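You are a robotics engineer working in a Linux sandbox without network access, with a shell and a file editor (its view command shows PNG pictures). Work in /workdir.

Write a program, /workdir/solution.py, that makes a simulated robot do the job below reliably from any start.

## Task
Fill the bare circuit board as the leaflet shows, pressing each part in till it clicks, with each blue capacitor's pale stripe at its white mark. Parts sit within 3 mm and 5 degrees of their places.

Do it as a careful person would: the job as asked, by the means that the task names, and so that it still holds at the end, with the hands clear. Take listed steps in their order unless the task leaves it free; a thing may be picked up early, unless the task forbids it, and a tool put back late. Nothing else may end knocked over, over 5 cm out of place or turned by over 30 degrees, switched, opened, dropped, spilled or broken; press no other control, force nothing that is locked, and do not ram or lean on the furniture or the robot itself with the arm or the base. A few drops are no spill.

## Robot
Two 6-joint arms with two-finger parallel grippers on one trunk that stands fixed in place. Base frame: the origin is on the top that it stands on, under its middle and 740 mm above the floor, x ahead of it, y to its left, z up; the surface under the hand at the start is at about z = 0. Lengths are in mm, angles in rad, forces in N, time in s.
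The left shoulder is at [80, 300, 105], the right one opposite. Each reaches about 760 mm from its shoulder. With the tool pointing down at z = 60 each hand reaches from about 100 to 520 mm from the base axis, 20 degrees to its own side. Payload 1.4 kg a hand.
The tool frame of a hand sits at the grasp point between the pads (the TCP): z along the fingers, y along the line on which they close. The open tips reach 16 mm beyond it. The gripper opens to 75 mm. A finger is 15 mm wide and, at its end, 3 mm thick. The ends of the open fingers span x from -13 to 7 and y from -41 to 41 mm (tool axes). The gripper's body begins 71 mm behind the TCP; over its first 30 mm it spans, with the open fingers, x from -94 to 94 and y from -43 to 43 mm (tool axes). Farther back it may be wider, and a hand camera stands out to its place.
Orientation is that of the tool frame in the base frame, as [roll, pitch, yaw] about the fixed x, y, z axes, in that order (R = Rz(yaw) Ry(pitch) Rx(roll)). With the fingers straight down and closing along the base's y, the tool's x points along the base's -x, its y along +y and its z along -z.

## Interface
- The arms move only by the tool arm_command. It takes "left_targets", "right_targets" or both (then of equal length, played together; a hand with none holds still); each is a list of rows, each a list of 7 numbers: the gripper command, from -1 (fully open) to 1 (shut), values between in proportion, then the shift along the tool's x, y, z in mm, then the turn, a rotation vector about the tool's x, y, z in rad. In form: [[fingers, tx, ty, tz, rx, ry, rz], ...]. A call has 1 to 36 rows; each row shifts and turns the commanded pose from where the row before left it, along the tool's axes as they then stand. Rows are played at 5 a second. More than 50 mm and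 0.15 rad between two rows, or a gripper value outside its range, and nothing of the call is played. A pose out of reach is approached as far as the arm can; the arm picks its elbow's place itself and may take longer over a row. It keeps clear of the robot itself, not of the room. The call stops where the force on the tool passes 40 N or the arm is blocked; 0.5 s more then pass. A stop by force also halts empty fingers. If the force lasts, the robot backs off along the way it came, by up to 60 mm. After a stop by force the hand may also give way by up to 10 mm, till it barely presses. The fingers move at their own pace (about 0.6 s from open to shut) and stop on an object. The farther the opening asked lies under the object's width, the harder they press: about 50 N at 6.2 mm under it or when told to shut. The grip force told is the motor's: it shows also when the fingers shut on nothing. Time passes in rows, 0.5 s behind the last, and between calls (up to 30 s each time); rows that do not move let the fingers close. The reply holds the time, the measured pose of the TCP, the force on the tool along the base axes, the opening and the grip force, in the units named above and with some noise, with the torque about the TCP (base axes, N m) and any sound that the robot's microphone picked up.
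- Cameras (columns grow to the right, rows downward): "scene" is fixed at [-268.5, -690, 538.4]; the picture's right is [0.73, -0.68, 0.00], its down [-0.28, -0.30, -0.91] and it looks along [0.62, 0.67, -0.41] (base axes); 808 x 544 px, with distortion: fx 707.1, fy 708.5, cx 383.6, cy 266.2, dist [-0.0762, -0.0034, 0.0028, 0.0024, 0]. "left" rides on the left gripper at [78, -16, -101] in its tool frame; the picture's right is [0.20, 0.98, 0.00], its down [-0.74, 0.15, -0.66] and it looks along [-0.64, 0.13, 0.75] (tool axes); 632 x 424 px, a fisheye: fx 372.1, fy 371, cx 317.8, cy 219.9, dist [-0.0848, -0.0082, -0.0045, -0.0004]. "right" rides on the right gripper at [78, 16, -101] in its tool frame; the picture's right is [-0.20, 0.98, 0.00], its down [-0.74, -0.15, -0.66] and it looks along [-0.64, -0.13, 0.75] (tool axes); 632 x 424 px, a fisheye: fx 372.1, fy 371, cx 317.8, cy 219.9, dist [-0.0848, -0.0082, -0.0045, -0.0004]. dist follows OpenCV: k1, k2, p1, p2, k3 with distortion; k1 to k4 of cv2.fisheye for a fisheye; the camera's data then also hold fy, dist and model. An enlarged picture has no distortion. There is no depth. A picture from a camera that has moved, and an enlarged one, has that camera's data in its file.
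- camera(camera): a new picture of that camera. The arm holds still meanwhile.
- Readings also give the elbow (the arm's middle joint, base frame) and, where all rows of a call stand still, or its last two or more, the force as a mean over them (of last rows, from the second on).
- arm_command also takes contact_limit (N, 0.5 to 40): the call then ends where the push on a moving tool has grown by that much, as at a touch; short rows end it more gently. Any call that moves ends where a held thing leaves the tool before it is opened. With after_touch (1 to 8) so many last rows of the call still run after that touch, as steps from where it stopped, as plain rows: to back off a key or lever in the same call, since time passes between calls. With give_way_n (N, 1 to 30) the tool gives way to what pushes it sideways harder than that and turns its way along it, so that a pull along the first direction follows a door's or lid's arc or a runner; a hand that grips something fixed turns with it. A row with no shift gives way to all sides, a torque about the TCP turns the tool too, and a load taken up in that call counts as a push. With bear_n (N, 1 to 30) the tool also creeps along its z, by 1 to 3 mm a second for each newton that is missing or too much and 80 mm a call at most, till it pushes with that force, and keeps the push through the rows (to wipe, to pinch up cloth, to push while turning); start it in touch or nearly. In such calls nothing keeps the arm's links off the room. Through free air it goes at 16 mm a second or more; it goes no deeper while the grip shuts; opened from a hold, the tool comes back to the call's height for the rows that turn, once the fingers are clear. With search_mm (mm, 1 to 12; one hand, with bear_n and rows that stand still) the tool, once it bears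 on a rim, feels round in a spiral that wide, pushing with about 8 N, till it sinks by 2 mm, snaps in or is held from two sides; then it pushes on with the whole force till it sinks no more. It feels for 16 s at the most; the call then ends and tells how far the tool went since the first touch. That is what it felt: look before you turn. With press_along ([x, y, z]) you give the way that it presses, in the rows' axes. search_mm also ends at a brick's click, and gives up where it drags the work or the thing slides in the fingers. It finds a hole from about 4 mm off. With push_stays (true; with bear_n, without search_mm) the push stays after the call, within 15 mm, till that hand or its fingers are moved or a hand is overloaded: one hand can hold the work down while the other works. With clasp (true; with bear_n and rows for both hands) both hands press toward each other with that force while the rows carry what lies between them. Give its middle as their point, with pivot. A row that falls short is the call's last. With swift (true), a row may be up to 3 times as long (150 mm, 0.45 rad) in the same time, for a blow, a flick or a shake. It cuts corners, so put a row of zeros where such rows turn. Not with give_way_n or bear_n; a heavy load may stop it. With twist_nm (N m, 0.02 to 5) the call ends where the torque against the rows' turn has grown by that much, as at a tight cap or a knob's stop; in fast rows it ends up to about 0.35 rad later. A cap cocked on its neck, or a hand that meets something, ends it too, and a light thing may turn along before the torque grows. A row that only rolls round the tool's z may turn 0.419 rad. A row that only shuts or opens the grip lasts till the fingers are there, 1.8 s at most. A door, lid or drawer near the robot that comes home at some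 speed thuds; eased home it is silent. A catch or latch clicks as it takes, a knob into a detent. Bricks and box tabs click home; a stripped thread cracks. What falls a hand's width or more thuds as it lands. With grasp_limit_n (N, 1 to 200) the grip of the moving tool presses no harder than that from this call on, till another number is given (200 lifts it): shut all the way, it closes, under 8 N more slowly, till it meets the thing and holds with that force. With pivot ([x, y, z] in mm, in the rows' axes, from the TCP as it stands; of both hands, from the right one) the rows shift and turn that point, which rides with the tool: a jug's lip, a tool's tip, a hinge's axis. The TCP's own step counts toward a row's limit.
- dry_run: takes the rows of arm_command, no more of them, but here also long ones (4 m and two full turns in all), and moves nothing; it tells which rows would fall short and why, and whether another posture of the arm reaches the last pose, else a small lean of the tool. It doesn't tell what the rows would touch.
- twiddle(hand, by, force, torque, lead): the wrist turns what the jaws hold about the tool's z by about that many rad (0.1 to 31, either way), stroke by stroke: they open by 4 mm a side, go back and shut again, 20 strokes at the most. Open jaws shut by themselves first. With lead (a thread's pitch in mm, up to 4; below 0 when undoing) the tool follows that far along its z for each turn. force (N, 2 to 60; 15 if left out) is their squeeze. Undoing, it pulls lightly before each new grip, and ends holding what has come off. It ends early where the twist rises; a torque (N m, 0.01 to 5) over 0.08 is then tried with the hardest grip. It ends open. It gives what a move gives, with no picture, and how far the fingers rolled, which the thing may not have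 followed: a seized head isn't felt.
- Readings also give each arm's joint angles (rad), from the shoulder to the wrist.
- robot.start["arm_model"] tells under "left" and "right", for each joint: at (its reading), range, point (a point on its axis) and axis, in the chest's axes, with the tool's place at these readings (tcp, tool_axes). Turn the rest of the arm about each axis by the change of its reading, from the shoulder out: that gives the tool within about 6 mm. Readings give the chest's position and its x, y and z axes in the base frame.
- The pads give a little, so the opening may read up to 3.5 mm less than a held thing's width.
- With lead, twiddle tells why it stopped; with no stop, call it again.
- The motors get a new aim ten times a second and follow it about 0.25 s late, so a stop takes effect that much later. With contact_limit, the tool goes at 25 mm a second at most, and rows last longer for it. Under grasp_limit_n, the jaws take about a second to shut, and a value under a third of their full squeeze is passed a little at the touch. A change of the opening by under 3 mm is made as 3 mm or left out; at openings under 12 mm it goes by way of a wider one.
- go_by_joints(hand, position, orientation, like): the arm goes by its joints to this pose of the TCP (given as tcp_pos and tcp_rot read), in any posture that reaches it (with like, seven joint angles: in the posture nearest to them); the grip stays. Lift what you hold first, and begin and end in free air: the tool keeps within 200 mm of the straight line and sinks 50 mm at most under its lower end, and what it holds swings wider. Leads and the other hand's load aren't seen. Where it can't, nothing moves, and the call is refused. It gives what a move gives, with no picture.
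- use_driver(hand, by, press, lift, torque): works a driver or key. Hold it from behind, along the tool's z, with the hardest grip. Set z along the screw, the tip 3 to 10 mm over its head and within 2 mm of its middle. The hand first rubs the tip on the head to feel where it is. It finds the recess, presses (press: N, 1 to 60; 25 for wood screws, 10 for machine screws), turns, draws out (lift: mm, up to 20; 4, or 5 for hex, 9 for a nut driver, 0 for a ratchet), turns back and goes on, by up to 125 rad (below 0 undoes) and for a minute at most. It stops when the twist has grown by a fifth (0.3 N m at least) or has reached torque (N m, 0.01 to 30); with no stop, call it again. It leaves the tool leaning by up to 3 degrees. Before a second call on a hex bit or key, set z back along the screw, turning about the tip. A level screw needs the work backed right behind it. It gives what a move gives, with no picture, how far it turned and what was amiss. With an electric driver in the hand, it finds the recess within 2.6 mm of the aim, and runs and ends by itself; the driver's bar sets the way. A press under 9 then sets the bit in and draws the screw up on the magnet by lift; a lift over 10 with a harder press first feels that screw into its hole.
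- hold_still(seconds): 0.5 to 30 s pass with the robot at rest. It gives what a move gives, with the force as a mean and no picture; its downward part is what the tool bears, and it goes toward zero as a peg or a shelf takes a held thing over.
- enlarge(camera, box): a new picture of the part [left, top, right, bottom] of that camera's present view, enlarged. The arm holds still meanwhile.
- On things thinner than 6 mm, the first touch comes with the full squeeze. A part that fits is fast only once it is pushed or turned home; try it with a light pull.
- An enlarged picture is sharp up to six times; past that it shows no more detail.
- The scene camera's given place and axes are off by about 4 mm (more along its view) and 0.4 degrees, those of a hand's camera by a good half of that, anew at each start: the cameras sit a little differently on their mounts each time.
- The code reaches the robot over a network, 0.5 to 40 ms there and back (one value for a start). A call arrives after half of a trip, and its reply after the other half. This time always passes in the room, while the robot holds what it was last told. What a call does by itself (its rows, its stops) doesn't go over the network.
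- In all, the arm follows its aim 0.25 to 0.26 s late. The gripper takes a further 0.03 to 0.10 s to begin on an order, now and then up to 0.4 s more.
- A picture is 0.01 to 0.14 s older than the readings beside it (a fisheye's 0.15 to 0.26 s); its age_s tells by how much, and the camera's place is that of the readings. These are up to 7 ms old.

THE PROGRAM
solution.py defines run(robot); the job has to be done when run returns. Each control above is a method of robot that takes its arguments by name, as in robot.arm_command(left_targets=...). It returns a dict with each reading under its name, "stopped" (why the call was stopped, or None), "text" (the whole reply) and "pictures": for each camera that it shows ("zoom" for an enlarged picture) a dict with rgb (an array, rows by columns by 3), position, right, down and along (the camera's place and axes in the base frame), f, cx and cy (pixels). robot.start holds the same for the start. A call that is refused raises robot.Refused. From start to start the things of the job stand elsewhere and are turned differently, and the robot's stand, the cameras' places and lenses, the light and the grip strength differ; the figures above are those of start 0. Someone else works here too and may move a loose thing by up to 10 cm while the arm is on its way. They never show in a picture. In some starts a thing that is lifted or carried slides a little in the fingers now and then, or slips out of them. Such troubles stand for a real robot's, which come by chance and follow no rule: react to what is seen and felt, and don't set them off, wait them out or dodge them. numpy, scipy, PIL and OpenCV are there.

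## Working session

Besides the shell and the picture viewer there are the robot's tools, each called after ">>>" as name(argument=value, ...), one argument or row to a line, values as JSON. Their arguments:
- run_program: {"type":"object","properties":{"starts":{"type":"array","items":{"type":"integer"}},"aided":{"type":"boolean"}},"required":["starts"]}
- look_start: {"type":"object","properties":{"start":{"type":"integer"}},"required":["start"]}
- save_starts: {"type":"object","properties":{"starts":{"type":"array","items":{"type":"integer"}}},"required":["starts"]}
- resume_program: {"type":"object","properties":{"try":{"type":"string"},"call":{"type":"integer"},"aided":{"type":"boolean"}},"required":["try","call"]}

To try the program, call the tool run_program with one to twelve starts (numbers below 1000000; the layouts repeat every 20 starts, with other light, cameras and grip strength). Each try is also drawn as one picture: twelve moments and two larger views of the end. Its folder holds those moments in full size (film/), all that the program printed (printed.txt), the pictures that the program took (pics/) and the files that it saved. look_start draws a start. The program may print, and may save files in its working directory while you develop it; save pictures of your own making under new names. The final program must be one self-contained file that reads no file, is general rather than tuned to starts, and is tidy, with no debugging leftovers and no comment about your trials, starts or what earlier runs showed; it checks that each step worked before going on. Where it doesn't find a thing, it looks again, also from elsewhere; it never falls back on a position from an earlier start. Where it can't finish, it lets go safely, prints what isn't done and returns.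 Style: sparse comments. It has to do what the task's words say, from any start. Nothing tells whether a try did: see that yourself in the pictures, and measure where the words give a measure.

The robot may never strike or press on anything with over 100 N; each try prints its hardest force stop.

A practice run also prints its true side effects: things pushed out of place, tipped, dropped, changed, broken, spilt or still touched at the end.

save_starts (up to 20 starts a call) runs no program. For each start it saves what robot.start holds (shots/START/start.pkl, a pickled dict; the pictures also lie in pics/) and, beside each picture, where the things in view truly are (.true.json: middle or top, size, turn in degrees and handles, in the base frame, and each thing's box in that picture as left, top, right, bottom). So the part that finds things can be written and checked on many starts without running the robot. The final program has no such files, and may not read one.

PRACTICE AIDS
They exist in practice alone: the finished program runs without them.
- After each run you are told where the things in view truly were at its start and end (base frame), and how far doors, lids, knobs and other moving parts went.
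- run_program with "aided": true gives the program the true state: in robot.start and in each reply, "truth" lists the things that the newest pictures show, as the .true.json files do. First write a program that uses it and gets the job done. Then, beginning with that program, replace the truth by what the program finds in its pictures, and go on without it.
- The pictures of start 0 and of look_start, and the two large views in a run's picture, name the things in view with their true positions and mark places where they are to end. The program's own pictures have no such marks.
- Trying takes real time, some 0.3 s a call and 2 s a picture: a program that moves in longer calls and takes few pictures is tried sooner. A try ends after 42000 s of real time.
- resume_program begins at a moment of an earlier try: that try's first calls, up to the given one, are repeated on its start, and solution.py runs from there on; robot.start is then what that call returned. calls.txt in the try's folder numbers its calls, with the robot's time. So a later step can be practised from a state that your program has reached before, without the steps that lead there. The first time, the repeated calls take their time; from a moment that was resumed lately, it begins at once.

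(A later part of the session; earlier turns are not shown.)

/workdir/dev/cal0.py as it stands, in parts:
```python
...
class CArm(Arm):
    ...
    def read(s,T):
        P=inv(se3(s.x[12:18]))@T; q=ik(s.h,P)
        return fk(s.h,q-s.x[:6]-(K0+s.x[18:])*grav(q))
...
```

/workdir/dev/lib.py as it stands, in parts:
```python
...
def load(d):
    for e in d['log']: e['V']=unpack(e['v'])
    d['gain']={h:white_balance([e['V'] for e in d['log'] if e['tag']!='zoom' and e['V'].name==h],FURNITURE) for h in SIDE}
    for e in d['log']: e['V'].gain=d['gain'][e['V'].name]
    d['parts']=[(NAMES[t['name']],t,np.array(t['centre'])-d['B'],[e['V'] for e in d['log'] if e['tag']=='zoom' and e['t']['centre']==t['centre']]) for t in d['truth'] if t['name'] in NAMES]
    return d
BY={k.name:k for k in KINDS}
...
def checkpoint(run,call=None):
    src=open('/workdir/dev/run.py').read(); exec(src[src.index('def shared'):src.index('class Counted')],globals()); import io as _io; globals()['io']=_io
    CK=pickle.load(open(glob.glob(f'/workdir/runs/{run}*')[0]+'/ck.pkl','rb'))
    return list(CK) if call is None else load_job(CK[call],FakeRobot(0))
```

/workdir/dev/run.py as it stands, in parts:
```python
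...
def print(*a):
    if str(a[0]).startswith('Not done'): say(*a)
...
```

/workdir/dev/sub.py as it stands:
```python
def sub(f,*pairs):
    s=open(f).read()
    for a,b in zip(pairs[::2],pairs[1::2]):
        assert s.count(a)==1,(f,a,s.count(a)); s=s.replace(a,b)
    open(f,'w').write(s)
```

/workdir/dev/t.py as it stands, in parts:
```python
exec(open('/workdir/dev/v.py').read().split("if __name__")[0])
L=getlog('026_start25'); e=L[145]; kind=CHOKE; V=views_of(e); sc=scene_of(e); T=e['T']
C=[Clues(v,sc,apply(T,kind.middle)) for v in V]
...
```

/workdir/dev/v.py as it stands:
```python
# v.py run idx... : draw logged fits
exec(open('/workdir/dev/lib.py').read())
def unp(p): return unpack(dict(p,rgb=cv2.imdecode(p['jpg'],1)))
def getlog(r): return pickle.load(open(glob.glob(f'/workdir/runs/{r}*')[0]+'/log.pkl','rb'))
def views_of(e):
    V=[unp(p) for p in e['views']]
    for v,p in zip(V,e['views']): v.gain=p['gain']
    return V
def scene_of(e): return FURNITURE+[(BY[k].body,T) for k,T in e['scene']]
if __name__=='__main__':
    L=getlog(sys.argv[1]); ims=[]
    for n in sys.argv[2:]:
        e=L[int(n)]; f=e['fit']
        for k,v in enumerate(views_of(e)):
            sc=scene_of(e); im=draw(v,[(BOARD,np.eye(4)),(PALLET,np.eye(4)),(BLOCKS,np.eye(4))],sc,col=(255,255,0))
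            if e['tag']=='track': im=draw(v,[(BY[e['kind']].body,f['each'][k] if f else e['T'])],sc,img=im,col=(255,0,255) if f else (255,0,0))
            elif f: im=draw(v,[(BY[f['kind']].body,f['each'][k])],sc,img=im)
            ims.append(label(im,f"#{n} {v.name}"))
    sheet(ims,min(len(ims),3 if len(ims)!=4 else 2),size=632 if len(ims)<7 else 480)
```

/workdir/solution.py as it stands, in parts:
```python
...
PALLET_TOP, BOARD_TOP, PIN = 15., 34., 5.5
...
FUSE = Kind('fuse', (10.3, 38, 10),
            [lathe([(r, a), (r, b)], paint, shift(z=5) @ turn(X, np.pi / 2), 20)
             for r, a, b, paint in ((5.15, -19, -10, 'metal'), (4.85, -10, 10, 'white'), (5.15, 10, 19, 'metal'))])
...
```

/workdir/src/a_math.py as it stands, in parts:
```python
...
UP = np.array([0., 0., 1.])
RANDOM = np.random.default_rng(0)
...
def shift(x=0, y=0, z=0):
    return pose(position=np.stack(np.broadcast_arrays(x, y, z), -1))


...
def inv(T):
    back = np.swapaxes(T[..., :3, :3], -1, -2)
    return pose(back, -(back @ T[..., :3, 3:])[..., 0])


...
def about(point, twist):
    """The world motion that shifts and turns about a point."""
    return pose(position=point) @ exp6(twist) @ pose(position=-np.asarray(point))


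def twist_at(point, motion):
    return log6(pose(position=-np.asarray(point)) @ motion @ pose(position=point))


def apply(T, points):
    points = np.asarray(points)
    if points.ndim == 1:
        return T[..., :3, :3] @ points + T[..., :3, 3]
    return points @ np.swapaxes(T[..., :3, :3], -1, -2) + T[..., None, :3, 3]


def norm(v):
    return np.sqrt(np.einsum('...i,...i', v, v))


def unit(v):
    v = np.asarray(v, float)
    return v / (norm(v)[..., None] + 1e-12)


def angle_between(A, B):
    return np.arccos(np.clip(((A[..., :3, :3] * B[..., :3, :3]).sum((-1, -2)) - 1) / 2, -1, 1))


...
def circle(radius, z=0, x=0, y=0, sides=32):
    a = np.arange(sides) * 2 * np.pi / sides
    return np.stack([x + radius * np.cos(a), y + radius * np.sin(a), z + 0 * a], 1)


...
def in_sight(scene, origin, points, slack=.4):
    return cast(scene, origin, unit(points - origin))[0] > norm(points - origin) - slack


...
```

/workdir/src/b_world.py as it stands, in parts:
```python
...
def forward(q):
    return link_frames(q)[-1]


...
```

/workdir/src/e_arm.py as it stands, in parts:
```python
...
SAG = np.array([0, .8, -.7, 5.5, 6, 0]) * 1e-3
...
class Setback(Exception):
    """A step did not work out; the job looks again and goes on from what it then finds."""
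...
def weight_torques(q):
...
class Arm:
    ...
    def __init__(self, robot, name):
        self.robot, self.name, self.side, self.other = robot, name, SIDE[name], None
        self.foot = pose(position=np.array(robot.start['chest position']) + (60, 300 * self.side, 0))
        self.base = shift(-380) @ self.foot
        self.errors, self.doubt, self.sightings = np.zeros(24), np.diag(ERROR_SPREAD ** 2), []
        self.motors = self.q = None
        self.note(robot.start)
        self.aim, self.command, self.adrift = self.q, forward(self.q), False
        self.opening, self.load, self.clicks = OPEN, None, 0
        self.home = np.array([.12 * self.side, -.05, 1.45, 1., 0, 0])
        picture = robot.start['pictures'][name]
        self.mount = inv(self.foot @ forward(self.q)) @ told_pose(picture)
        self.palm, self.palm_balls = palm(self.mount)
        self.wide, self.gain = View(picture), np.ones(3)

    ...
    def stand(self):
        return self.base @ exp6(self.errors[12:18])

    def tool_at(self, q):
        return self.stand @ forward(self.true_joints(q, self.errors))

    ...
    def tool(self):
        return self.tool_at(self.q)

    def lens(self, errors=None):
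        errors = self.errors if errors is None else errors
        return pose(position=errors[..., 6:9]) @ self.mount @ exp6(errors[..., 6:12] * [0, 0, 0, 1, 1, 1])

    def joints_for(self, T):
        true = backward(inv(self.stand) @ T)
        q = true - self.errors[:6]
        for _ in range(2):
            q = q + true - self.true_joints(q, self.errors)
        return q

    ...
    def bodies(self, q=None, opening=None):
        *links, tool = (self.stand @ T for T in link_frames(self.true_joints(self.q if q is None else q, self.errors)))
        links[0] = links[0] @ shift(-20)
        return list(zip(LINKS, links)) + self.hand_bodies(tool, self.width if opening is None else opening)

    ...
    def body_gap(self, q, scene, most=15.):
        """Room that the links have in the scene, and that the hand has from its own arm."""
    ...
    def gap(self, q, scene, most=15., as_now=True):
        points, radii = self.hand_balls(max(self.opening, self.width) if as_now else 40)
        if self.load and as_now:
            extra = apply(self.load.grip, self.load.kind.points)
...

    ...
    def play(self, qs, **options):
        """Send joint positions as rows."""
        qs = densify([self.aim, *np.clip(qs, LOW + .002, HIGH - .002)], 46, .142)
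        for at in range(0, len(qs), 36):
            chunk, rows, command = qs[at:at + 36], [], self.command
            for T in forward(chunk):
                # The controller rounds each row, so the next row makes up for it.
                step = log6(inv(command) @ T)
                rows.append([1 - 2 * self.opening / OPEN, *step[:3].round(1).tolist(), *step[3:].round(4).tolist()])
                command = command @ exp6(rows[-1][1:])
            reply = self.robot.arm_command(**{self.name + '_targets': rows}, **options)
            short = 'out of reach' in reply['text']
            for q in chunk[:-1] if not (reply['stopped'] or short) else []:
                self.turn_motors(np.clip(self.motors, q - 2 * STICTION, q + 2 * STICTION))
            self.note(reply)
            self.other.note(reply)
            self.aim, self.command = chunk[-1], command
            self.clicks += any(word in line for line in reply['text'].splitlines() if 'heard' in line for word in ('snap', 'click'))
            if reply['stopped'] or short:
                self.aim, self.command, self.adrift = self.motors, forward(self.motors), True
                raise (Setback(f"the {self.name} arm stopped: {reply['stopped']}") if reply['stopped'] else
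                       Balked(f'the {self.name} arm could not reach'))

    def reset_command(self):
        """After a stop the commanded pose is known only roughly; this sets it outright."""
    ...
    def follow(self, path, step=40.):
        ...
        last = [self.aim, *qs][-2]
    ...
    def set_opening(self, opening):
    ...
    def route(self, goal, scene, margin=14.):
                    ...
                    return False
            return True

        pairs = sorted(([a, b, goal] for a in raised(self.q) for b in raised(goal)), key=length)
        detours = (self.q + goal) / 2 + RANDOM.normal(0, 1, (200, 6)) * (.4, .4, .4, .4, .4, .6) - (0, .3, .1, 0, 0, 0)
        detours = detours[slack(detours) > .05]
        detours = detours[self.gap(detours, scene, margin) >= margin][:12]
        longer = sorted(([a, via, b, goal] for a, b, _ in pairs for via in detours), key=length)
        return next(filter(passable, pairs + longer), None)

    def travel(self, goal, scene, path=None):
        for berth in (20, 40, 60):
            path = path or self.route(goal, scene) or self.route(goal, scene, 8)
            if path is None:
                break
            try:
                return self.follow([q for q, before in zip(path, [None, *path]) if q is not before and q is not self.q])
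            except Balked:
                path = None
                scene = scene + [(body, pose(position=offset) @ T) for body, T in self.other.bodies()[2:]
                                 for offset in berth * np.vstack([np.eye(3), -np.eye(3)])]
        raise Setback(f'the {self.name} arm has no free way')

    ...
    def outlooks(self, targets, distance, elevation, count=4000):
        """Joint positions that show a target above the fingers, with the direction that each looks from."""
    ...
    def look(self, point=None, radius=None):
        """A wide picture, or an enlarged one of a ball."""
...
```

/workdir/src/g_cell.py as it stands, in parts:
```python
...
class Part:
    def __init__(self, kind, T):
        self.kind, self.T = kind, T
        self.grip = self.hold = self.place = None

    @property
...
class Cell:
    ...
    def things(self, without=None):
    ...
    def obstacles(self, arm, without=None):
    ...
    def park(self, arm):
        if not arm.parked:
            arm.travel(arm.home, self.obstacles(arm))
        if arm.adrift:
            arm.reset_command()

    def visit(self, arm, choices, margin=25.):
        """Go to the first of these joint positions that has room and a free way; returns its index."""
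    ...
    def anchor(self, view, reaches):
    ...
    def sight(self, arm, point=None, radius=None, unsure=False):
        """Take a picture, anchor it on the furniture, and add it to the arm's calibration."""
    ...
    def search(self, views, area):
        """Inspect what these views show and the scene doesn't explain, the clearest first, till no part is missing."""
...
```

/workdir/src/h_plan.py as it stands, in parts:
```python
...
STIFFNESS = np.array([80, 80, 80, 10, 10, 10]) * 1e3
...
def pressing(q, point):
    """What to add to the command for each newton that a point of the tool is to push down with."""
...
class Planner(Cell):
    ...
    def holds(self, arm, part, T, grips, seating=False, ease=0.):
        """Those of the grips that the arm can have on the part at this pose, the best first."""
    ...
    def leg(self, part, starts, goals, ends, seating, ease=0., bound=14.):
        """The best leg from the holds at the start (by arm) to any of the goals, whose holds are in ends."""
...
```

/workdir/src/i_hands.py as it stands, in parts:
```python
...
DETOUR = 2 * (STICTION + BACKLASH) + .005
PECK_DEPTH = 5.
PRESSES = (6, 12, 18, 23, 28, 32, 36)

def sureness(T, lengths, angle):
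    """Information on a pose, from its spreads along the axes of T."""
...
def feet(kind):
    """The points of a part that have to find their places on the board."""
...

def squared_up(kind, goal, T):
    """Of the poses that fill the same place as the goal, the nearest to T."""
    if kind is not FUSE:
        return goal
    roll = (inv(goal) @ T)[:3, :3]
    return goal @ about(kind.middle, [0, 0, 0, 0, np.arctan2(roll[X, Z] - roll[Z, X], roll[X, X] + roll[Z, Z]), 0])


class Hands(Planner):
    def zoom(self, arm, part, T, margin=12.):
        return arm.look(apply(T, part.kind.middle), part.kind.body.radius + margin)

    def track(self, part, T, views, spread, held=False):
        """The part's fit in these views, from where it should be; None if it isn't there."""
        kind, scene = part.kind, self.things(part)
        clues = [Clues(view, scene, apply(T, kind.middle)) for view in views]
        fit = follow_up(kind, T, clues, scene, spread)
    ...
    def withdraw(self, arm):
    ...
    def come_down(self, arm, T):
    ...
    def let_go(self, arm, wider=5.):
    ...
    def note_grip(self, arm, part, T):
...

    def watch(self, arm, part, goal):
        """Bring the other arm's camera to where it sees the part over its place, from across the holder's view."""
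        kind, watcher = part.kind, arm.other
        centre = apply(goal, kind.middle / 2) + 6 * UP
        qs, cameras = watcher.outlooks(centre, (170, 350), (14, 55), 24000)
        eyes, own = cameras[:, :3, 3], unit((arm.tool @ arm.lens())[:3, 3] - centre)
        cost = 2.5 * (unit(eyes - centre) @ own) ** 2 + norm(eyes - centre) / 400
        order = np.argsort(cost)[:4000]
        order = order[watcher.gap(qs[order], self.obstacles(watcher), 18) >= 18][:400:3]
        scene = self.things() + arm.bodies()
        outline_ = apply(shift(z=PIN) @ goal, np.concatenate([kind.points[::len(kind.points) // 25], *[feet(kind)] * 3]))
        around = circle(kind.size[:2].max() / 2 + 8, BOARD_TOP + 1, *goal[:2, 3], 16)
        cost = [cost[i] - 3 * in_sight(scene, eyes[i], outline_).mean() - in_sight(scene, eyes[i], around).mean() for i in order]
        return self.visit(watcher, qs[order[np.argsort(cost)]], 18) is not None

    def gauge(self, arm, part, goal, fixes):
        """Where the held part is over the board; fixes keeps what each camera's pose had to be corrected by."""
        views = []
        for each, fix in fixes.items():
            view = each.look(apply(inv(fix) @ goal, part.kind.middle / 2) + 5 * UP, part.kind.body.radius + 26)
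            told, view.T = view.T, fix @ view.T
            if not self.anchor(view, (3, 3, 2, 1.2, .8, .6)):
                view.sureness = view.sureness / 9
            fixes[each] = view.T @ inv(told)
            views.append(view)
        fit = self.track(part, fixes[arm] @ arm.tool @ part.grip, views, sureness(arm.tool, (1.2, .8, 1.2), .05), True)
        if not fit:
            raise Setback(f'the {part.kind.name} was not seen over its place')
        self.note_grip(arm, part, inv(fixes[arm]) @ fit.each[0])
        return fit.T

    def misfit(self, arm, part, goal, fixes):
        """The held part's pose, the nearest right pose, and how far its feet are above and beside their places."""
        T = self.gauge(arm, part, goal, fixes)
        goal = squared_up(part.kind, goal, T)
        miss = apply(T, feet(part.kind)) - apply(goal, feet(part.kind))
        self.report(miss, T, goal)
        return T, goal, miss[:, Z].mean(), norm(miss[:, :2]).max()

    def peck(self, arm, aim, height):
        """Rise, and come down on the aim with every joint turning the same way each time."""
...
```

```bash
cd /workdir && cat > dev/probeanchor.py <<'EOF'
__name__='x'; exec(open('/workdir/dev/v.py').read())
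import re
for r in ('026_start47','026_start25'):
    L=getlog(r); lines=open(f'/workdir/runs/{r}/trace.txt').read().split('\n')
    ids=[int(re.search(r'#(\d+)',lines[i-1]).group(1)) for i,l in enumerate(lines) if ' probe ' in l]
    for n in ids[:18]:
        e=L[n]; out=f"{n} {e['kind'][:6]}"
        kind=BY[e['kind']]; sc=scene_of(e)+[(kind.body,e['fit']['T'])]
        marks=[(BY[k].bulk,T) for k,T in e['scene'] if (np.abs(T[:2,3])<(70,100)).all()]
        for v in views_of(e):
            T0=v.T.copy(); res=[]
            for reaches in ((.6,),(7,7,5,5,4,3,2,1.2,.8,.6)):
                v.T=T0; v.sureness=np.diag(np.repeat([3,.012],3)**-2.)
                a=anchor(v,sc,reaches,0,marks); res.append(a[2])
            c=e['fit']['T'][:3,3]
            out+=f" | {v.name[0]} {res[0]:.2f}->{res[1]:.2f} {twist_at(c,v.T@inv(T0))[:3].round(1)}"
        print(out)
EOF
python dev/probeanchor.py
```

```text
24 fuse | r 0.69->0.70 [-0.1  0.  -0.2] | l 0.65->0.65 [-0.  0.  0.]
33 red he | l 0.21->0.59 [-0.  -1.5  2.3] | r 0.50->0.46 [ 0.2  0.3 -0.2]
35 red he | l 0.32->0.61 [-0.1 -1.5  0.3] | r 0.49->0.46 [ 0.2  0.4 -0.3]
46 white  | r 0.09->0.60 [1.3 1.1 2.7] | l 0.59->0.56 [ 0.1 -0.2 -0.2]
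48 white  | r 0.07->0.61 [1.2 0.5 2.8] | l 0.59->0.59 [ 0. -0. -0.]
57 film c | l 0.66->0.70 [-0.  0.  0.] | r 0.73->0.73 [-0. -0.  0.]
68 film c | r 0.70->0.70 [-0.  -0.   0.1] | l 0.74->0.74 [ 0. -0.  0.]
70 film c | r 0.69->0.69 [-0. -0.  0.] | l 0.73->0.73 [0. 0. 0.]
77 relay | r 0.12->0.21 [0.8 0.8 0.6] | l 0.61->0.61 [-0. -0. -0.]
79 relay | r 0.12->0.21 [ 1.4  0.4 -0.1] | l 0.60->0.60 [-0.  -0.  -0.1]
81 relay | r 0.13->0.22 [1.3 1.2 0.7] | l 0.58->0.57 [-0.  -0.  -0.1]
83 relay | r 0.13->0.19 [1.6 1.1 0.6] | l 0.58->0.58 [-0. -0. -0.]
85 relay | r 0.10->0.29 [2.4 0.4 1.6] | l 0.59->0.59 [-0.  -0.  -0.1]
87 relay | r 0.12->0.21 [0.6 0.8 1.3] | l 0.59->0.59 [-0.  -0.  -0.1]
97 resist | r 0.10->0.23 [2.2 2.2 1.4] | l 0.59->0.58 [-0. -0. -0.]
99 resist | r 0.10->0.32 [2.5 1.9 2.6] | l 0.66->0.66 [-0.  0.  0.]
108 resist | r 0.57->0.57 [-0.  -0.1  0.1] | l 0.46->0.45 [0. 0. 0.]
117 rectif | l 0.09->0.55 [ 0.7 -1.4  2.4] | r 0.58->0.58 [ 0. -0.  0.]
22 fuse | r 0.60->0.61 [ 0.   0.2 -0.2] | l 0.67->0.67 [ 0.  0. -0.]
31 red he | r 0.59->0.62 [-0.2  0.   0.3] | l 0.68->0.68 [0. 0. 0.]
40 white  | r 0.56->0.52 [ 0.  -0.   0.4] | l 0.53->0.50 [ 0.1 -0.5 -0.3]
50 film c | r 0.66->0.66 [-0. -0.  0.] | l 0.76->0.76 [ 0. -0. -0.]
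60 film c | l 0.16->0.69 [-0.2 -2.   2. ] | r 0.72->0.71 [-0. -0.  0.]
71 relay | r 0.63->0.64 [-0. -0.  0.] | l 0.62->0.61 [-0.  0.  0.]
80 resist | r 0.62->0.65 [-0.  -0.1  0.2] | l 0.64->0.63 [ 0. -0. -0.]
91 resist | r 0.49->0.63 [-0.  -0.4  0.1] | l 0.52->0.51 [ 0.  -0.1 -0.1]
102 rectif | r 0.57->0.57 [-0.  -0.1  0. ] | l 0.50->0.49 [-0.2  0.1  0.1]
114 choke | l 0.18->0.29 [-0.1 -2.6  1.8] | r 0.63->0.63 [-0.  0. -0.]
120 choke | l 0.18->0.33 [-0.4 -1.9  2.1] | r 0.63->0.63 [-0. -0.  0.]
140 choke | r 0.58->0.58 [ 0. -0.  0.] | l 0.61->0.61 [-0.  0.  0.]
143 choke | r 0.58->0.59 [ 0.  -0.1  0.1] | l 0.61->0.61 [-0.  0.  0.]
145 choke | r 0.56->0.56 [ 0. -0.  0.] | l 0.60->0.60 [-0.  0.  0.]
147 choke | r 0.58->0.58 [ 0. -0.  0.] | l 0.61->0.60 [-0.  0.  0.]
149 choke | r 0.56->0.56 [ 0. -0.  0.] | l 0.60->0.60 [-0.  0.  0.]
152 choke | r 0.56->0.56 [ 0. -0.  0.] | l 0.60->0.58 [-0.  0. -0.]
161 choke | r 0.58->0.58 [ 0. -0.  0.] | l 0.61->0.61 [-0.   0.1  0.1]
```

```bash
cd /workdir && cat > dev/flex.py <<'EOF'
__name__='x'; exec(open('/workdir/dev/v.py').read())
import re
rows=[]
for r in ('026_start47','026_start25'):
    L=getlog(r); lines=open(f'/workdir/runs/{r}/trace.txt').read().split('\n'); M=pickle.load(open(f'/workdir/runs/{r}/moves.pkl','rb'))
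    cks=checkpoint(r)
    ids=[int(re.search(r'#(\d+)',lines[i-1]).group(1)) for i,l in enumerate(lines) if ' probe ' in l]
    for n in ids[:20]:
        e,p=L[n],L[n-1]; job=checkpoint(r,max(c for c in cks if c<e['call'])); v=views_of(e)[0]; v0=views_of(p)[0]
        arm=[a for a in job.arms if a.name==v.name][0]
        m1=[m for m in M if m[0]<=e['call'] and m[1]==arm.name][-1]; m0=[m for m in M if m[0]<=p['call'] and m[1]==arm.name][-1]
        kind=BY[e['kind']]; sc=scene_of(e)+[(kind.body,e['fit']['T'])]
        marks=[(BY[k].bulk,T) for k,T in e['scene'] if (np.abs(T[:2,3])<(70,100)).all()]
        fix=v0.T@inv(arm.tool_at(m0[3])@arm.lens()); pt=apply(arm.load.grip,feet(kind).mean(0))
        tq=-pressing(m1[3],pt)*STIFFNESS/1000
        out=f"{n} {e['kind'][:6]} F{m1[4][2]-m0[4][2]:.0f} tq{(12*tq).round(1)} w{weight_torques(m1[3])[3:5].round(1)}"
        c=e['fit']['T'][:3,3]; best=(0,)
        for F in (0,12,24):
            t=weight_torques(m1[3])+F*tq
            q=m1[3]+arm.errors[:6]+(SAG+arm.errors[18:])*t+1.3e-3*np.tanh(10*t)*(0,0,0,1,1,0)
            v.T=T0=fix@arm.stand@forward(q)@arm.lens(); v.sureness=np.diag(np.repeat([3,.012],3)**-2.)
            if F==0: T00=T0
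            a=anchor(v,sc,(4,3,3,2,1.2,.8,.6),0,marks); out+=f' | {a[2]:.2f}'
            if a[2]>best[0]: best=(a[2],v.T)
            if F==12: T12=T0
        out+=f" true {(twist_at(c,best[1]@inv(T00))*np.repeat([1,1000],3)).round(1)} pred {(twist_at(c,T12@inv(T00))*np.repeat([1,1000],3)).round(1)}"
        print(re.sub(r' +',' ',out))
EOF
python dev/flex.py
```

```text
24 fuse F4 tq[ 0. -4.6 -2.8 0.2 -0.4 0. ] w[0.1 0. ] | 0.69 | 0.70 | 0.70 true [ 0.9 -0.9 3. -2.1 -11.1 1. ] pred [-0. -0.9 0.9 -2.6 -2.2 0.1]
33 red he F10 tq[ 0. -5.8 -3.3 -0.3 -0.1 0. ] w[0.4 0.1] | 0.33 | 0.60 | 0.59 true [-1. -2.1 1.9 -6.7 -1.2 -2.9] pred [ 0.1 -0.6 1.8 -4.8 -1.8 -0.4]
35 red he F10 tq[ 0. -5.8 -3.3 -0.3 -0.1 0. ] w[0.4 0.1] | 0.60 | 0.61 | 0.60 true [ 0.6 -1. 2.1 -5. -3.1 -0.3] pred [ 0.1 -0.5 1.8 -4.6 -1.9 -0.3]
46 white F8 tq[ 0. -5.5 -3.5 -0.4 0. 0. ] w[ 0.5 -0.1] | 0.19 | 0.53 | 0.59 true [ 2.6 0. 2.8 6.8 -3.9 -4.6] pred [ 0.4 0.6 1. 4.4 -2.9 0.2]
48 white F9 tq[ 0. -5.4 -3.5 -0.4 0. 0. ] w[ 0.5 -0.1] | 0.41 | 0.60 | 0.60 true [ 2. 0. 3. 4.5 -5.7 -2. ] pred [ 0.3 0.6 1. 4.4 -2.8 0.2]
57 film c F9 tq[ 0. -5.2 -3.2 -0.2 -0. 0. ] w[0.3 0.1] | 0.71 | 0.70 | 0.69 true [-0.2 -1.5 1.6 -4.6 -2.2 -2.8] pred [ 0.2 -0.3 1.4 -3.1 -2.7 -0.1]
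68 film c F6 tq[ 0. -5. -2.9 0.1 -0.4 0. ] w[0.1 0. ] | 0.70 | 0.69 | 0.69 true [ 1.8 -1.6 2.4 -1. -6.3 -5.5] pred [ 0.2 -0.7 1.2 -1.9 -3.4 0.1]
70 film c F5 tq[ 0. -5. -2.9 0.2 -0.4 0. ] w[0.1 0. ] | 0.69 | 0.69 | 0.69 true [ 1.8 -1.3 2.1 -1.6 -7.2 -2.1] pred [ 0.2 -0.8 1.2 -2. -3.3 0.1]
77 relay F8 tq[ 0. -5.7 -4. -1. -0.4 -0.1] w[0.7 0.2] | 0.16 | 0.19 | 0.63 true [ 4.5 -0.1 3.7 5.4 -16.9 -7.7] pred [ 1.9 1. 2. 5.7 -10.6 -1.6]
79 relay F9 tq[ 0. -5.7 -4. -1. -0.5 -0.1] w[0.7 0.2] | 0.17 | 0.21 | 0.36 true [ 4.6 -0.3 3.4 14.6 -14.4 15.4] pred [ 2. 1. 2. 5.7 -10.7 -1.7]
81 relay F7 tq[ 0. -5.7 -4. -1. -0.5 -0.1] w[0.7 0.2] | 0.18 | 0.16 | 0.61 true [ 4. -0.2 3.8 4.1 -16.9 -7.6] pred [ 2. 1. 2. 5.7 -10.8 -1.7]
83 relay F9 tq[ 0. -5.7 -4. -1. -0.5 -0.1] w[0.7 0.2] | 0.16 | 0.23 | 0.61 true [ 4.4 -0.2 3.9 4.2 -16.9 -7.2] pred [ 2. 1. 2. 5.8 -10.8 -1.7]
85 relay F10 tq[ 0. -5.7 -4. -1. -0.5 -0.1] w[0.7 0.2] | 0.20 | 0.18 | 0.50 true [ 3.6 -0.5 3.8 6.9 -15.5 0.2] pred [ 2. 1. 2. 5.8 -10.8 -1.7]
87 relay F9 tq[ 0. -5.7 -4. -1. -0.5 -0.1] w[0.7 0.2] | 0.19 | 0.22 | 0.61 true [ 4. -0.6 3.5 3.5 -15.6 -7.8] pred [ 2. 1. 2. 5.7 -10.7 -1.7]
97 resist F6 tq[ 0. -5.2 -3.9 -1. 0.4 0. ] w[ 0.7 -0.2] | 0.17 | 0.58 | 0.58 true [ 2.4 1.8 2.8 10.9 -10.6 1. ] pred [ 0.7 2.1 1.7 10.7 -4.3 2. ]
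99 resist F8 tq[ 0. -5.2 -3.9 -1. 0.4 0. ] w[ 0.7 -0.2] | 0.13 | 0.31 | 0.56 true [ 3.7 0.7 3.1 9.9 -10.4 -3.1] pred [ 0.7 2.1 1.7 10.7 -4.4 1.9]
108 resist F7 tq[ 0. -5. -2.9 0.1 -0.4 0. ] w[0.2 0. ] | 0.57 | 0.56 | 0.57 true [ 1.7 -1.1 2.1 -1.2 -8.5 -2. ] pred [ 0.4 -0.6 1.2 -0.9 -4.1 -0. ]
117 rectif F9 tq[ 0. -5.5 -3.2 -0.2 -0.1 0. ] w[ 0.3 -0.1] | 0.54 | 0.54 | 0.53 true [ 0.2 -1.5 1.9 -5.2 -5.2 0.3] pred [ 0.2 -0.5 1.7 -4.2 -2.6 -0.1]
22 fuse F8 tq[ 0. -3.4 -3.2 -0.2 0.1 0. ] w[ 0.3 -0.1] | 0.61 | 0.61 | 0.61 true [ 1.1 0.5 0.6 1.4 -5.1 -5.2] pred [-0. 0.2 0.2 2.4 -1.6 0.2]
31 red he F8 tq[ 0. -2.9 -1.7 1.2 0.3 -0. ] w[-0.4 -0. ] | 0.53 | 0.63 | 0.44 true [-2.1 -0.1 1.6 -2. 6.4 -0.2] pred [-2.9 0. 1.5 1.4 10.5 -1.1]
40 white F10 tq[ 0. -4. -2.6 0.3 -0.3 0. ] w[ 0. -0.] | 0.53 | 0.53 | 0.52 true [ 1.8 -1.5 1.7 17. 11.7 -3.1] pred [-0.1 -1.3 0.8 -3.8 -1.7 -0. ]
50 film c F7 tq[ 0. -4. -2.7 0.3 -0.4 0. ] w[0. 0.] | 0.66 | 0.65 | 0.65 true [ 1.2 -0.7 1. -2.5 -4.9 -0.3] pred [-0.3 -1.2 0.8 -4. -1.4 0. ]
60 film c F8 tq[ 0. -6. -3.8 -0.7 -0.4 0. ] w[0.7 0.2] | 0.19 | 0.68 | 0.28 true [ -0.6 -2.1 2.4 -11.1 1.6 -2.4] pred [ 0.2 -1.5 2.4 -8.7 -2.3 -1.8]
71 relay F7 tq[ 0. -4.4 -2.8 0.2 -0.3 0. ] w[ 0. -0.] | 0.64 | 0.63 | 0.63 true [ 1.2 -0.7 1.4 -2.6 -6.7 -0.9] pred [-0.2 -1.1 0.9 -3.1 -1.7 -0. ]
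80 resist F7 tq[ 0. -3.6 -2.1 0.9 -0.7 0. ] w[-0.3 0.1] | 0.61 | 0.65 | 0.64 true [ 0.2 -2.6 2. -4.6 1.8 -0.3] pred [ -0.4 -2.7 1.7 -10.4 -1. 1.3]
91 resist F8 tq[ 0. -3.8 -2.1 0.9 -0.5 -0. ] w[-0.3 0.1] | 0.43 | 0.63 | 0.63 true [ 0.9 -3.5 1.8 -5.7 -2. -4.9] pred [-0.7 -2.5 1.7 -9.3 0.3 1.1]
102 rectif F11 tq[ 0. -3.1 -2.7 0.3 -0.4 0. ] w[ 0. -0.] | 0.57 | 0.57 | 0.57 true [ 1.2 -1.3 0.9 -5. -5.9 -1. ] pred [-0.5 -1.3 0.5 -4.6 -0.3 -0. ]
114 choke F12 tq[ 0. -6.4 -3.8 -0.8 -0.3 0. ] w[0.7 0.2] | 0.22 | 0.64 | 0.18 true [ -0.6 -2.8 2.8 -10.9 2.5 -3.6] pred [ 0.5 -2.1 3.6 -11.7 -3.5 -2.1]
120 choke F10 tq[ 0. -6.4 -3.8 -0.8 -0.4 0. ] w[0.7 0.2] | 0.22 | 0.63 | 0.18 true [ -0.7 -2.6 2.8 -11.5 1.8 -2.7] pred [ 0.4 -2.1 3.6 -11.6 -3.3 -2.1]
140 choke F8 tq[ 0. -3.5 -2.8 0.1 -0.3 0. ] w[ 0. -0.] | 0.58 | 0.58 | 0.57 true [ 1.1 -1.5 0.6 -2.8 -5.8 -3.6] pred [-0.2 -0.9 0.6 -3.3 -1.4 -0. ]
143 choke F10 tq[ 0. -3.5 -2.9 0.1 -0.2 -0. ] w[ 0.1 -0. ] | 0.58 | 0.58 | 0.58 true [ 1.2 -0.7 0.8 -2.7 -4.9 -3.2] pred [-0.2 -0.6 0.5 -2. -1.5 -0.1]
145 choke F9 tq[ 0. -3.5 -2.9 0. -0.2 0. ] w[ 0.1 -0.1] | 0.57 | 0.57 | 0.57 true [ 1.4 -0.6 0.9 -1.8 -4.8 -1.3] pred [-0.1 -0.5 0.5 -1.3 -1.9 -0.1]
147 choke F7 tq[ 0. -3.5 -3. -0. -0.1 0. ] w[ 0.1 -0.1] | 0.57 | 0.58 | 0.57 true [ 0.9 -0.4 1. -1.8 -5.8 -0.8] pred [ 0. -0.4 0.5 -0.8 -2.1 -0.1]
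149 choke F10 tq[ 0. -3.5 -3. -0. -0.1 0. ] w[ 0.1 -0.1] | 0.57 | 0.57 | 0.56 true [ 1.2 -1.1 0.8 -1.8 -4.2 -1.2] pred [ 0. -0.4 0.5 -0.8 -2.1 -0.1]
152 choke F10 tq[ 0. -3.5 -3. -0. -0.1 0. ] w[ 0.1 -0.1] | 0.57 | 0.57 | 0.56 true [ 1.1 -0.8 0.8 -1. -4.2 -2.6] pred [ 0.1 -0.3 0.5 -0.8 -2.2 -0.1]
161 choke F12 tq[ 0. -3.5 -2.9 0.1 -0.3 0. ] w[ 0.1 -0. ] | 0.58 | 0.57 | 0.57 true [ 1.1 -1.6 0.9 -3.6 -3.5 -2.9] pred [-0.1 -0.8 0.6 -3. -2. -0.1]
171 capaci F7 tq[ 0. -4.4 -2.8 0.2 0.5 -0. ] w[ 0. -0.] | 0.62 | 0.62 | 0.57 true [ 0.8 -0.3 1.3 4.6 -0.9 -4.1] pred [-1.2 0.7 1.2 4.9 2.8 -0.1]
173 capaci F6 tq[ 0. -4.4 -2.8 0.2 0.5 -0. ] w[0. 0.] | 0.63 | 0.63 | 0.64 true [ 0.2 0.5 1.4 4.2 -1.6 -1.4] pred [-1.1 0.7 1.2 4.7 2.3 -0. ]
```

```bash
cd /workdir && grep -h "reach" runs/026_start4[67]/trace.txt | grep '!' | cut -c1-330 | sed -n '1p;2p;12p;13p'; cat > dev/balk.py <<'EOF'
__name__='x'; exec(open('/workdir/dev/v.py').read())
for r,call in (('026_start46',216),('026_start47',782)):
    M=pickle.load(open(f'/workdir/runs/{r}/moves.pkl','rb')); cks=checkpoint(r)
    job=checkpoint(r,max(c for c in cks if c<call)); arm=[a for a in job.arms if a.load][0]; w=arm.other
    for a in job.arms: a.q=[m for m in M if m[0]<=call and m[1]==a.name][-1][3]
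    push=pressing(arm.q,apply(arm.load.grip,feet(arm.load.kind).mean(0)))
    print(r,arm.name,arm.q,w.q,push*1e3,arm.tool[:3,3],w.tool[:3,3])
    for F in (0,6,9,12,15,18,24,36):
        q=arm.q+F*push; B=arm.bodies(q)
        print(F,arm.tool_at(q)[:3,3].round(),[round(float(w.gap(w.q[None],[b],150)[0])) for b in B], round(float(w.body_gap(w.q[None],B,150)[0])), round(float(arm.body_gap(q[None],w.bodies(),150)[0])))
EOF
python dev/balk.py
```

```text
218    ! right None ['right hand out of reach, approached as far as the arm can: row 5 (row 5: the arm would meet the other arm; short by 3.0 mm and 0.0 rad)']
224    ! right None ['right hand out of reach, approached as far as the arm can: row 1 (row 1: the arm would meet the other arm; short by 3.0 mm and 0.0 rad)']
792    ! left None ['left hand out of reach, approached as far as the arm can: row 3 (row 3: the arm would meet the other arm; short by 5.0 mm and 0.017 rad)']
797    ! left None ['left hand out of reach, approached as far as the arm can: row 3 (row 3: the arm would meet the other arm; short by 5.0 mm and 0.017 rad)']
026_start46 right [ 0.97  0.71  1.13  1.33 -0.02  0.57] [-0.22  0.62  1.43  1.44 -0.73 -0.15] [-0.    4.78  2.64 -4.08  2.52  0.  ] [-44.9  -15.51  59.88] [-13.26  99.61  87.41]
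0 [-45. -16.  60.] [64, 64, 41, 18, 26, 8, 17] 18 16
6 [-47. -14.  44.] [64, 64, 28, 13, 24, 4, 11] 13 2
9 [-48. -13.  36.] [64, 64, 21, 13, 24, 1, 7] 13 -5
12 [-49. -13.  28.] [64, 64, 26, 11, 25, -1, 3] 13 -12
15 [-50. -12.  21.] [64, 64, 35, 9, 25, -2, -1] 13 -19
18 [-51. -12.  13.] [64, 64, 27, 7, 25, 1, -5] 13 -22
24 [-54. -12.  -3.] [64, 64, 40, 2, 24, 15, -4] 13 -12
36 [-61. -14. -34.] [64, 64, 22, -15, 50, 50, 22] 24 -24
026_start47 left [-0.9   0.82  0.86  1.28  0.17  0.91] [ 0.12  0.58  1.42  1.4   0.58 -1.83] [-0.    5.78  3.36  1.92  0.61 -0.21] [-47.07 -58.02  70.66] [  19.49 -112.67   94.02]
0 [-47. -58.  71.] [150, 150, 62, 25, 30, 14, 16] 38 11
6 [-52. -51.  50.] [150, 150, 61, 10, 43, 12, 11] 33 0
9 [-54. -47.  40.] [150, 150, 55, 12, 57, 9, 5] 29 -5
12 [-57. -43.  30.] [150, 150, 47, 9, 60, 7, 2] 26 -11
15 [-60. -38.  20.] [150, 150, 39, 5, 61, 10, -2] 21 -16
18 [-63. -34.  11.] [150, 150, 31, 3, 62, 11, -2] 16 -21
24 [-69. -25.  -8.] [150, 150, 43, -4, 61, 18, 11] 16 -21
36 [-83.  -4. -42.] [150, 150, 25, -19, 65, 64, 29] 43 -29
```

```bash
cd /workdir && grep -H " reset " runs/*/trace.txt | cut -c1-140 | head; grep -h -B1 -A1 go_by_joints runs/02*/calls.txt | cut -c1-160 | head -20; awk '$1>=724 && $1<=742' runs/026_start47/trace.txt | cut -c1-160; awk '$1>=606 && $1<=618' runs/026_start25/trace.txt | cut -c1-160;  awk '$1>=800 && $1<=810' runs/026_start25/trace.txt | cut -c1-160; awk '$1>=420 && $1<=425' runs/026_start25/trace.txt | cut -c1-160
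```

```text
runs/025_start44/trace.txt:1292    reset left False [  0.6  -5.7  -0.7  -0.4 -11.2  -3.5]
runs/025_start44/trace.txt:1294    reset right False [  6.6   2.3  -1.    1.8 -11.    2.6]
5 9.2 s arm_command
6 9.9 s go_by_joints
7 12.1 s arm_command
8 12.8 s go_by_joints
9 16.2 s arm_command
--
5 9.0 s arm_command
6 9.7 s go_by_joints
7 11.9 s arm_command
8 12.6 s go_by_joints
9 15.9 s arm_command
--
5 9.1 s arm_command
6 9.8 s go_by_joints
7 12.0 s arm_command
8 12.7 s go_by_joints
9 16.1 s arm_command
--
1291 2056.6 s arm_command
1292 2057.3 s go_by_joints
725    fit #107 e0.49 c0.55 [-0.4  0.1  0.4 -1.4 -1.8  2. ] [-0.4  0.1  0.4 -1.4 -1.9  2. ]
725   peck [0.1 0.1 5.5] [-0.1  0.1  5.4] [-1.  -2.   2.1]
726    press [  0.  -37.5  -3.4  -7.4 -12.5   0.6] [-0.1 -0.5  4.7] [-47.8  26.1  38.1]
727    press [  0.  -61.3 -21.  -12.3 -23.6   1.6] [ 1.   1.1 11.7] [-48.6  26.1  34.9]
729    fit #108 e0.50 c0.50 [ 0.  -0.  -0.  -0.1  0.1 -0.2] [ 0.  -0.  -0.  -0.1  0.1 -0.2]
729   probe [ 0.1 -0.1  3.2] [-0.1 -0.1  3.1] [-1.  -1.9  1.7]
730    ! right None ['heard: snap']
730    press [  0.  -76.1 -50.8  -8.8 -36.7   2.4] [ 1.   0.4 15.2] [-49.1  25.8  31.2]
731    press [ 0.  -4.8 -3.8  2.3 -5.3  0. ] [1.1 0.  2. ] [-47.9  25.8  34.2]
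732    width right 15.0 15.0
733 SETBACK the left arm has no free way
733  recover t=1425
734    width left 21.9 21.9
735    width right 15.0 15.0
735 plan rectifier 0 rl 2.6 0s
735  pick t=1428
735 SETBACK the left arm has no free way
735  recover t=1428
736    width left 21.9 21.9
737    width right 15.0 15.0
737 plan rectifier 0 rl 2.6 0s
737  pick t=1432
737 SETBACK the left arm has no free way
737  recover t=1432
738    width left 21.9 21.9
739    width right 15.0 15.0
739 plan rectifier 0 rl 2.6 0s
739  pick t=1436
742    fit #109 e0.71 c0.77 [ 0.1  0.2  0.   0.4  0.1 -0. ]
608    fit #92 e0.70 c0.78 [ 0.4  0.1  0.4  0.4  0.  -0. ]
609    settle 0.5->0.5 in 0
615    settle 1.9->3.8 in 5
616    width left 46.0 46.0
617 SETBACK the left hand did not get hold of the rectifier
617  recover t=1194
618    width left 46.0 46.0
800    fit #130 e0.70 c0.47 [-0.4  0.4  1.3 -0.3 -3.1  0.2]
801    settle 0.7->0.7 in 0
807    settle 2.2->2.9 in 5
808    width left 49.3 49.3
809 SETBACK the left hand did not get hold of the choke
809  recover t=1505
810    width left 49.3 49.3
420    width left 16.0 15.9
422 plan relay 0 l 1.5 0s
422  pick t=841
424    fit #61 NONE
424 SETBACK the relay is not where it was
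424  recover t=846
425    width left 39.0 39.0
```

```bash
cd /workdir && cat dev/sub.py && head -12 src/a_math.py && cat > /tmp/e1.py <<'EOF'
exec(open('dev/sub.py').read())
s=open('src/i_hands.py').read()
a=s.index('    def watch(self'); 
new='''    def watch(self, arm, part, goal):
        """Bring the other arm's camera to where it sees the part over its place, from across the holder's view."""
        kind, watcher = part.kind, arm.other
        centre = apply(goal, kind.middle / 2) + 6 * UP
        down = arm.joints_for(goal @ inv(part.grip))
        pressed = down + np.outer(np.linspace(0, PRESSES[-1], 4), pressing(down, apply(part.grip, feet(kind).mean(0))))
        qs, cameras = watcher.outlooks(centre, (170, 350), (14, 55), 24000)
        eyes, own = cameras[:, :3, 3], unit((arm.tool @ arm.lens())[:3, 3] - centre)
        rays = unit(eyes - centre)
        cost = 2 * (rays @ own) ** 2 + (unit(rays[:, :2]) @ unit(own[:2])) ** 2 + norm(eyes - centre) / 400
        order = np.argsort(cost)[:4000]
        order = order[watcher.gap(qs[order], self.obstacles(watcher), 18) >= 18][:900]
        order = order[watcher.body_gap(qs[order], [body for q in pressed for body in arm.bodies(q)]) > 10]
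        order = [i for i in order[::len(order) // 250 + 1] if arm.body_gap(pressed, watcher.bodies(qs[i])).min() > 10]
        scene = self.things() + arm.bodies()
        outline_ = apply(shift(z=PIN) @ goal, np.concatenate([kind.points[::len(kind.points) // 25], *[feet(kind)] * 3]))
        around = circle(kind.size[:2].max() / 2 + 8, BOARD_TOP + 1, *goal[:2, 3], 16)
        order.sort(key=lambda i: cost[i] - 3 * in_sight(scene, eyes[i], outline_).mean() - in_sight(scene, eyes[i], around).mean())
        return self.visit(watcher, qs[order], 18) is not None

    def gauge(self, arm, part, goal, fixes):
        """The held part's fit over the board; fixes keeps what each camera's pose had to be corrected by."""
        views = []
        for each, fix in fixes.items():
            view = each.look(apply(inv(fix) @ goal, part.kind.middle / 2) + 5 * UP, part.kind.body.radius + 26)
            told, view.T = view.T, fix @ view.T
            if not self.anchor(view, (4, 3, 3, 2, 1.2, .8, .6)) and not self.anchor(view, (7, 7, 5, 5, 4, 3, 2, 1.2, .8, .6)):
                view.sureness = view.sureness / 9
            fixes[each] = view.T @ inv(told)
            views.append(view)
        fit = self.track(part, fixes[arm] @ arm.tool @ part.grip, views, sureness(arm.tool, (1.2, .8, 1.2), .05), True)
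        if not fit:
            raise Setback(f'the {part.kind.name} was not seen over its place')
        return fit

    def peck(self, arm, aim, height):
        """Rise, and come down on the aim with every joint turning the same way each time."""
        lift = 9 * (arm.joints_for(shift(z=1) @ arm.tool_at(aim)) - aim)
        top = aim + lift * .6 + np.where(lift < -.003, -1, 1) * np.maximum(np.abs(lift), DETOUR)
        rise = [arm.q + share * lift for share in (0, .5, 1, 1.2)] if height < PIN + 3 else []
        arm.play(rise + [top, top] + [aim + share * lift for share in (1.6, 1.5, 1.2, 1, .8, .6, .45, .3, .18, .08, 0, 0)])

    def press(self, arm, part, miss, fixes, clicks):
        """Push straight down, harder and harder, till the part clicks; tells whether its pins were in their holes."""
        tool, base, trim, entered = arm.tool, arm.q, np.zeros(6), miss.entered
        foot = apply(part.grip, feet(part.kind).mean(0))
        push = pressing(base, foot)
        with contextlib.suppress(Setback):
            for force in PRESSES:
                aim = base + force * push + trim
                arm.play([*np.linspace(arm.aim, aim, 6)[1:], aim])
                if arm.clicks > clicks:
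                    break
                flex = force * push * FLEX
                bent = arm.tool_at(arm.q - flex)
                if force == PRESSES[1] and not entered:
                    fit = self.gauge(arm, part, miss.goal, {**fixes, arm: fixes[arm] @ bent @ inv(arm.tool)})
                    entered = Misfit(part.kind, fit.T, miss.goal).entered
                    if not entered:
                        break
                sunk = np.clip(apply(tool, foot) - apply(bent, foot), 0, 7)[Z]
                base = arm.joints_for(shift(z=-sunk) @ tool) + flex
                trim[3:] += .7 * (base - arm.q)[3:]
        arm.play([*np.linspace(arm.aim, arm.q + 2 * push, 8)[1:], arm.q])
        return entered

    def drive_home(self, arm, part, goal, fixes):
        """Set the part down lightly, see by how much it misses, and try again till it can be pressed in."""
        kind, clicks, forced = part.kind, arm.clicks, 0
        aim = arm.joints_for(inv(fixes[arm]) @ shift(z=PIN + 1) @ goal @ inv(part.grip))
        self.peck(arm, aim, PIN + 9)
        for attempt in range(16):
            fit = self.gauge(arm, part, goal, fixes)
            self.note_grip(arm, part, inv(fixes[arm]) @ fit.each[0])
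            miss, landed, tool = Misfit(kind, fit.T, goal), arm.q, arm.tool
            goal = miss.goal
            if miss.entered and forced:
                if forced > 2 and miss.height < .5 or forced > 5:
                    return fit.T, miss.height < .5
                # A part that is held askew jams; let go for a moment, it settles into its holes.
                arm.set_opening(max(arm.width + 6, 12))
                arm.set_opening(0)
            if miss.entered or miss.in_line or arm.clicks > clicks:
                entered = self.press(arm, part, miss, fixes, clicks)
                if arm.clicks > clicks:
                    return goal, True
                if entered and (miss.entered or not forced % 2):
                    forced += 1
                    continue
                forced = 0
            if miss.angle > .4 or not len(self.holds(arm, part, goal, part.hold, True, 2)):
                raise Setback(f'the {kind.name} has shifted in the fingers')
            motion = shift(*RANDOM.normal(0, .08 * max(attempt - 4, 0), 2), miss.height) @ goal @ inv(fit.T)
            aim = aim + (arm.joints_for(motion @ tool) - landed) * (1 if attempt < 2 else .75)
            above = Misfit(kind, arm.tool_at(aim) @ inv(tool) @ fit.T, goal).height
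            aim = arm.joints_for(shift(z=(PIN - PECK_DEPTH if miss.aside < 6 else PIN + 1) - above) @ arm.tool_at(aim))
            self.peck(arm, aim, miss.height)
        raise Setback(f'the {kind.name} did not go into its place')

    def insert(self, arm, part, leg):
        fixes = {}
        self.park(arm.other)
        self.come_down(arm, shift(z=PIN + 10) @ leg.goal @ inv(part.grip))
        for each in [arm, arm.other][:1 + self.watch(arm, part, leg.goal)]:
            view = self.sight(each, unsure=True)
            fixes[each] = view.T @ inv(each.tool @ each.lens())
        part.T, part.fast = self.drive_home(arm, part, leg.goal, fixes)
        part.place = leg.place
        self.seated.append(part)
        self.let_go(arm)
        with contextlib.suppress(Setback):
            self.park(arm.other)
        self.withdraw(arm)
'''
s=s[:a]+new
a=s.index('def squared_up'); b=s.index('class Hands')
s=s[:a]+'''class Misfit:
    """How far a part's feet are above and beside their places, for the nearest pose that fills the same place as the goal."""

    def __init__(self, kind, T, goal):
        if kind is FUSE:
            roll = (inv(goal) @ T)[:3, :3]
            goal = goal @ about(kind.middle, [0, 0, 0, 0, np.arctan2(roll[X, Z] - roll[Z, X], roll[X, X] + roll[Z, Z]), 0])
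        offsets = apply(T, feet(kind)) - apply(goal, feet(kind))
        self.goal, self.angle = goal, angle_between(T, goal)
        self.height, self.aside = offsets[:, Z].mean(), norm(offsets[:, :2]).max()
        depth = PIN + 1.2 * (kind is FUSE) - offsets[:, Z].max()
        self.in_line = self.angle < .07 and self.aside < .8 and depth > -2.4
        self.entered = depth > .15 and self.aside < 1 or depth > 1 + (kind is FUSE) and self.aside < 2.5


'''+s[b:]
s=s.replace("PRESSES = (6, 12, 18, 23, 28, 32, 36)","PRESSES = (6, 11, 16, 21, 26, 30, 34)\nFLEX = np.array([0, .8, .8, 5.5, 6, 0]) * 1e-6 * STIFFNESS")
open('src/i_hands.py','w').write(s)
sub('src/g_cell.py',"        self.grip = self.hold = self.place = None\n","        self.grip = self.hold = self.place = self.fast = None\n",
"""            arm.travel(arm.home, self.obstacles(arm))
        if arm.adrift:
            arm.reset_command()
""","""            arm.travel(arm.home, self.obstacles(arm))
""")
sub('src/e_arm.py',"        self.aim, self.command, self.adrift = self.q, forward(self.q), False\n","        self.aim, self.command, self.adrift, self.trail = self.q, forward(self.q), False, []\n",
"""            short = 'out of reach' in reply['text']
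""","""            short = re.search(r'out of reach\\D*(\\d*)', reply['text'])
""",
"""                self.aim, self.command, self.adrift = self.motors, forward(self.motors), True
""","""                self.aim = self.motors if reply['stopped'] else [self.aim, *chunk][min(int(short[1] or 99), len(chunk)) - 1]
                self.command, self.adrift = forward(self.aim), True
""",
"""        return next(filter(passable, pairs + longer), None)
""","""        return next(filter(passable, pairs + [[*self.trail[-2::-1], goal]] + longer), None)
""",
"""                return self.follow([q for q, before in zip(path, [None, *path]) if q is not before and q is not self.q])
""","""                self.trail = [self.q] + [q for q, before in zip(path, [None, *path]) if q is not before and q is not self.q]
                self.follow(self.trail[1:])
                return self.adrift and self.reset_command()
""")
EOF
python /tmp/e1.py; grep -n "self.aim, self.command = chunk" -B8 -A8 src/e_arm.py
```

```text
def sub(f,*pairs):
    s=open(f).read()
    for a,b in zip(pairs[::2],pairs[1::2]):
        assert s.count(a)==1,(f,a,s.count(a)); s=s.replace(a,b)
    open(f,'w').write(s)
"""Fill the circuit board: find each part, turn it upright between the two hands, and press it home.

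The world frame is the board's: x away from the robot, y to its left, z up from the mat; lengths in mm.
"""
import contextlib
import functools
import itertools

import cv2
import numpy as np
from scipy import ndimage
from scipy.optimize import least_squares
189-                rows.append([1 - 2 * self.opening / OPEN, *step[:3].round(1).tolist(), *step[3:].round(4).tolist()])
190-                command = command @ exp6(rows[-1][1:])
191-            reply = self.robot.arm_command(**{self.name + '_targets': rows}, **options)
192-            short = re.search(r'out of reach\D*(\d*)', reply['text'])
193-            for q in chunk[:-1] if not (reply['stopped'] or short) else []:
194-                self.turn_motors(np.clip(self.motors, q - 2 * STICTION, q + 2 * STICTION))
195-            self.note(reply)
196-            self.other.note(reply)
197:            self.aim, self.command = chunk[-1], command
198-            self.clicks += any(word in line for line in reply['text'].splitlines() if 'heard' in line for word in ('snap', 'click'))
199-            if reply['stopped'] or short:
200-                self.aim = self.motors if reply['stopped'] else [self.aim, *chunk][min(int(short[1] or 99), len(chunk)) - 1]
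201-                self.command, self.adrift = forward(self.aim), True
202-                raise (Setback(f"the {self.name} arm stopped: {reply['stopped']}") if reply['stopped'] else
203-                       Balked(f'the {self.name} arm could not reach'))
204-
205-    def reset_command(self):
```

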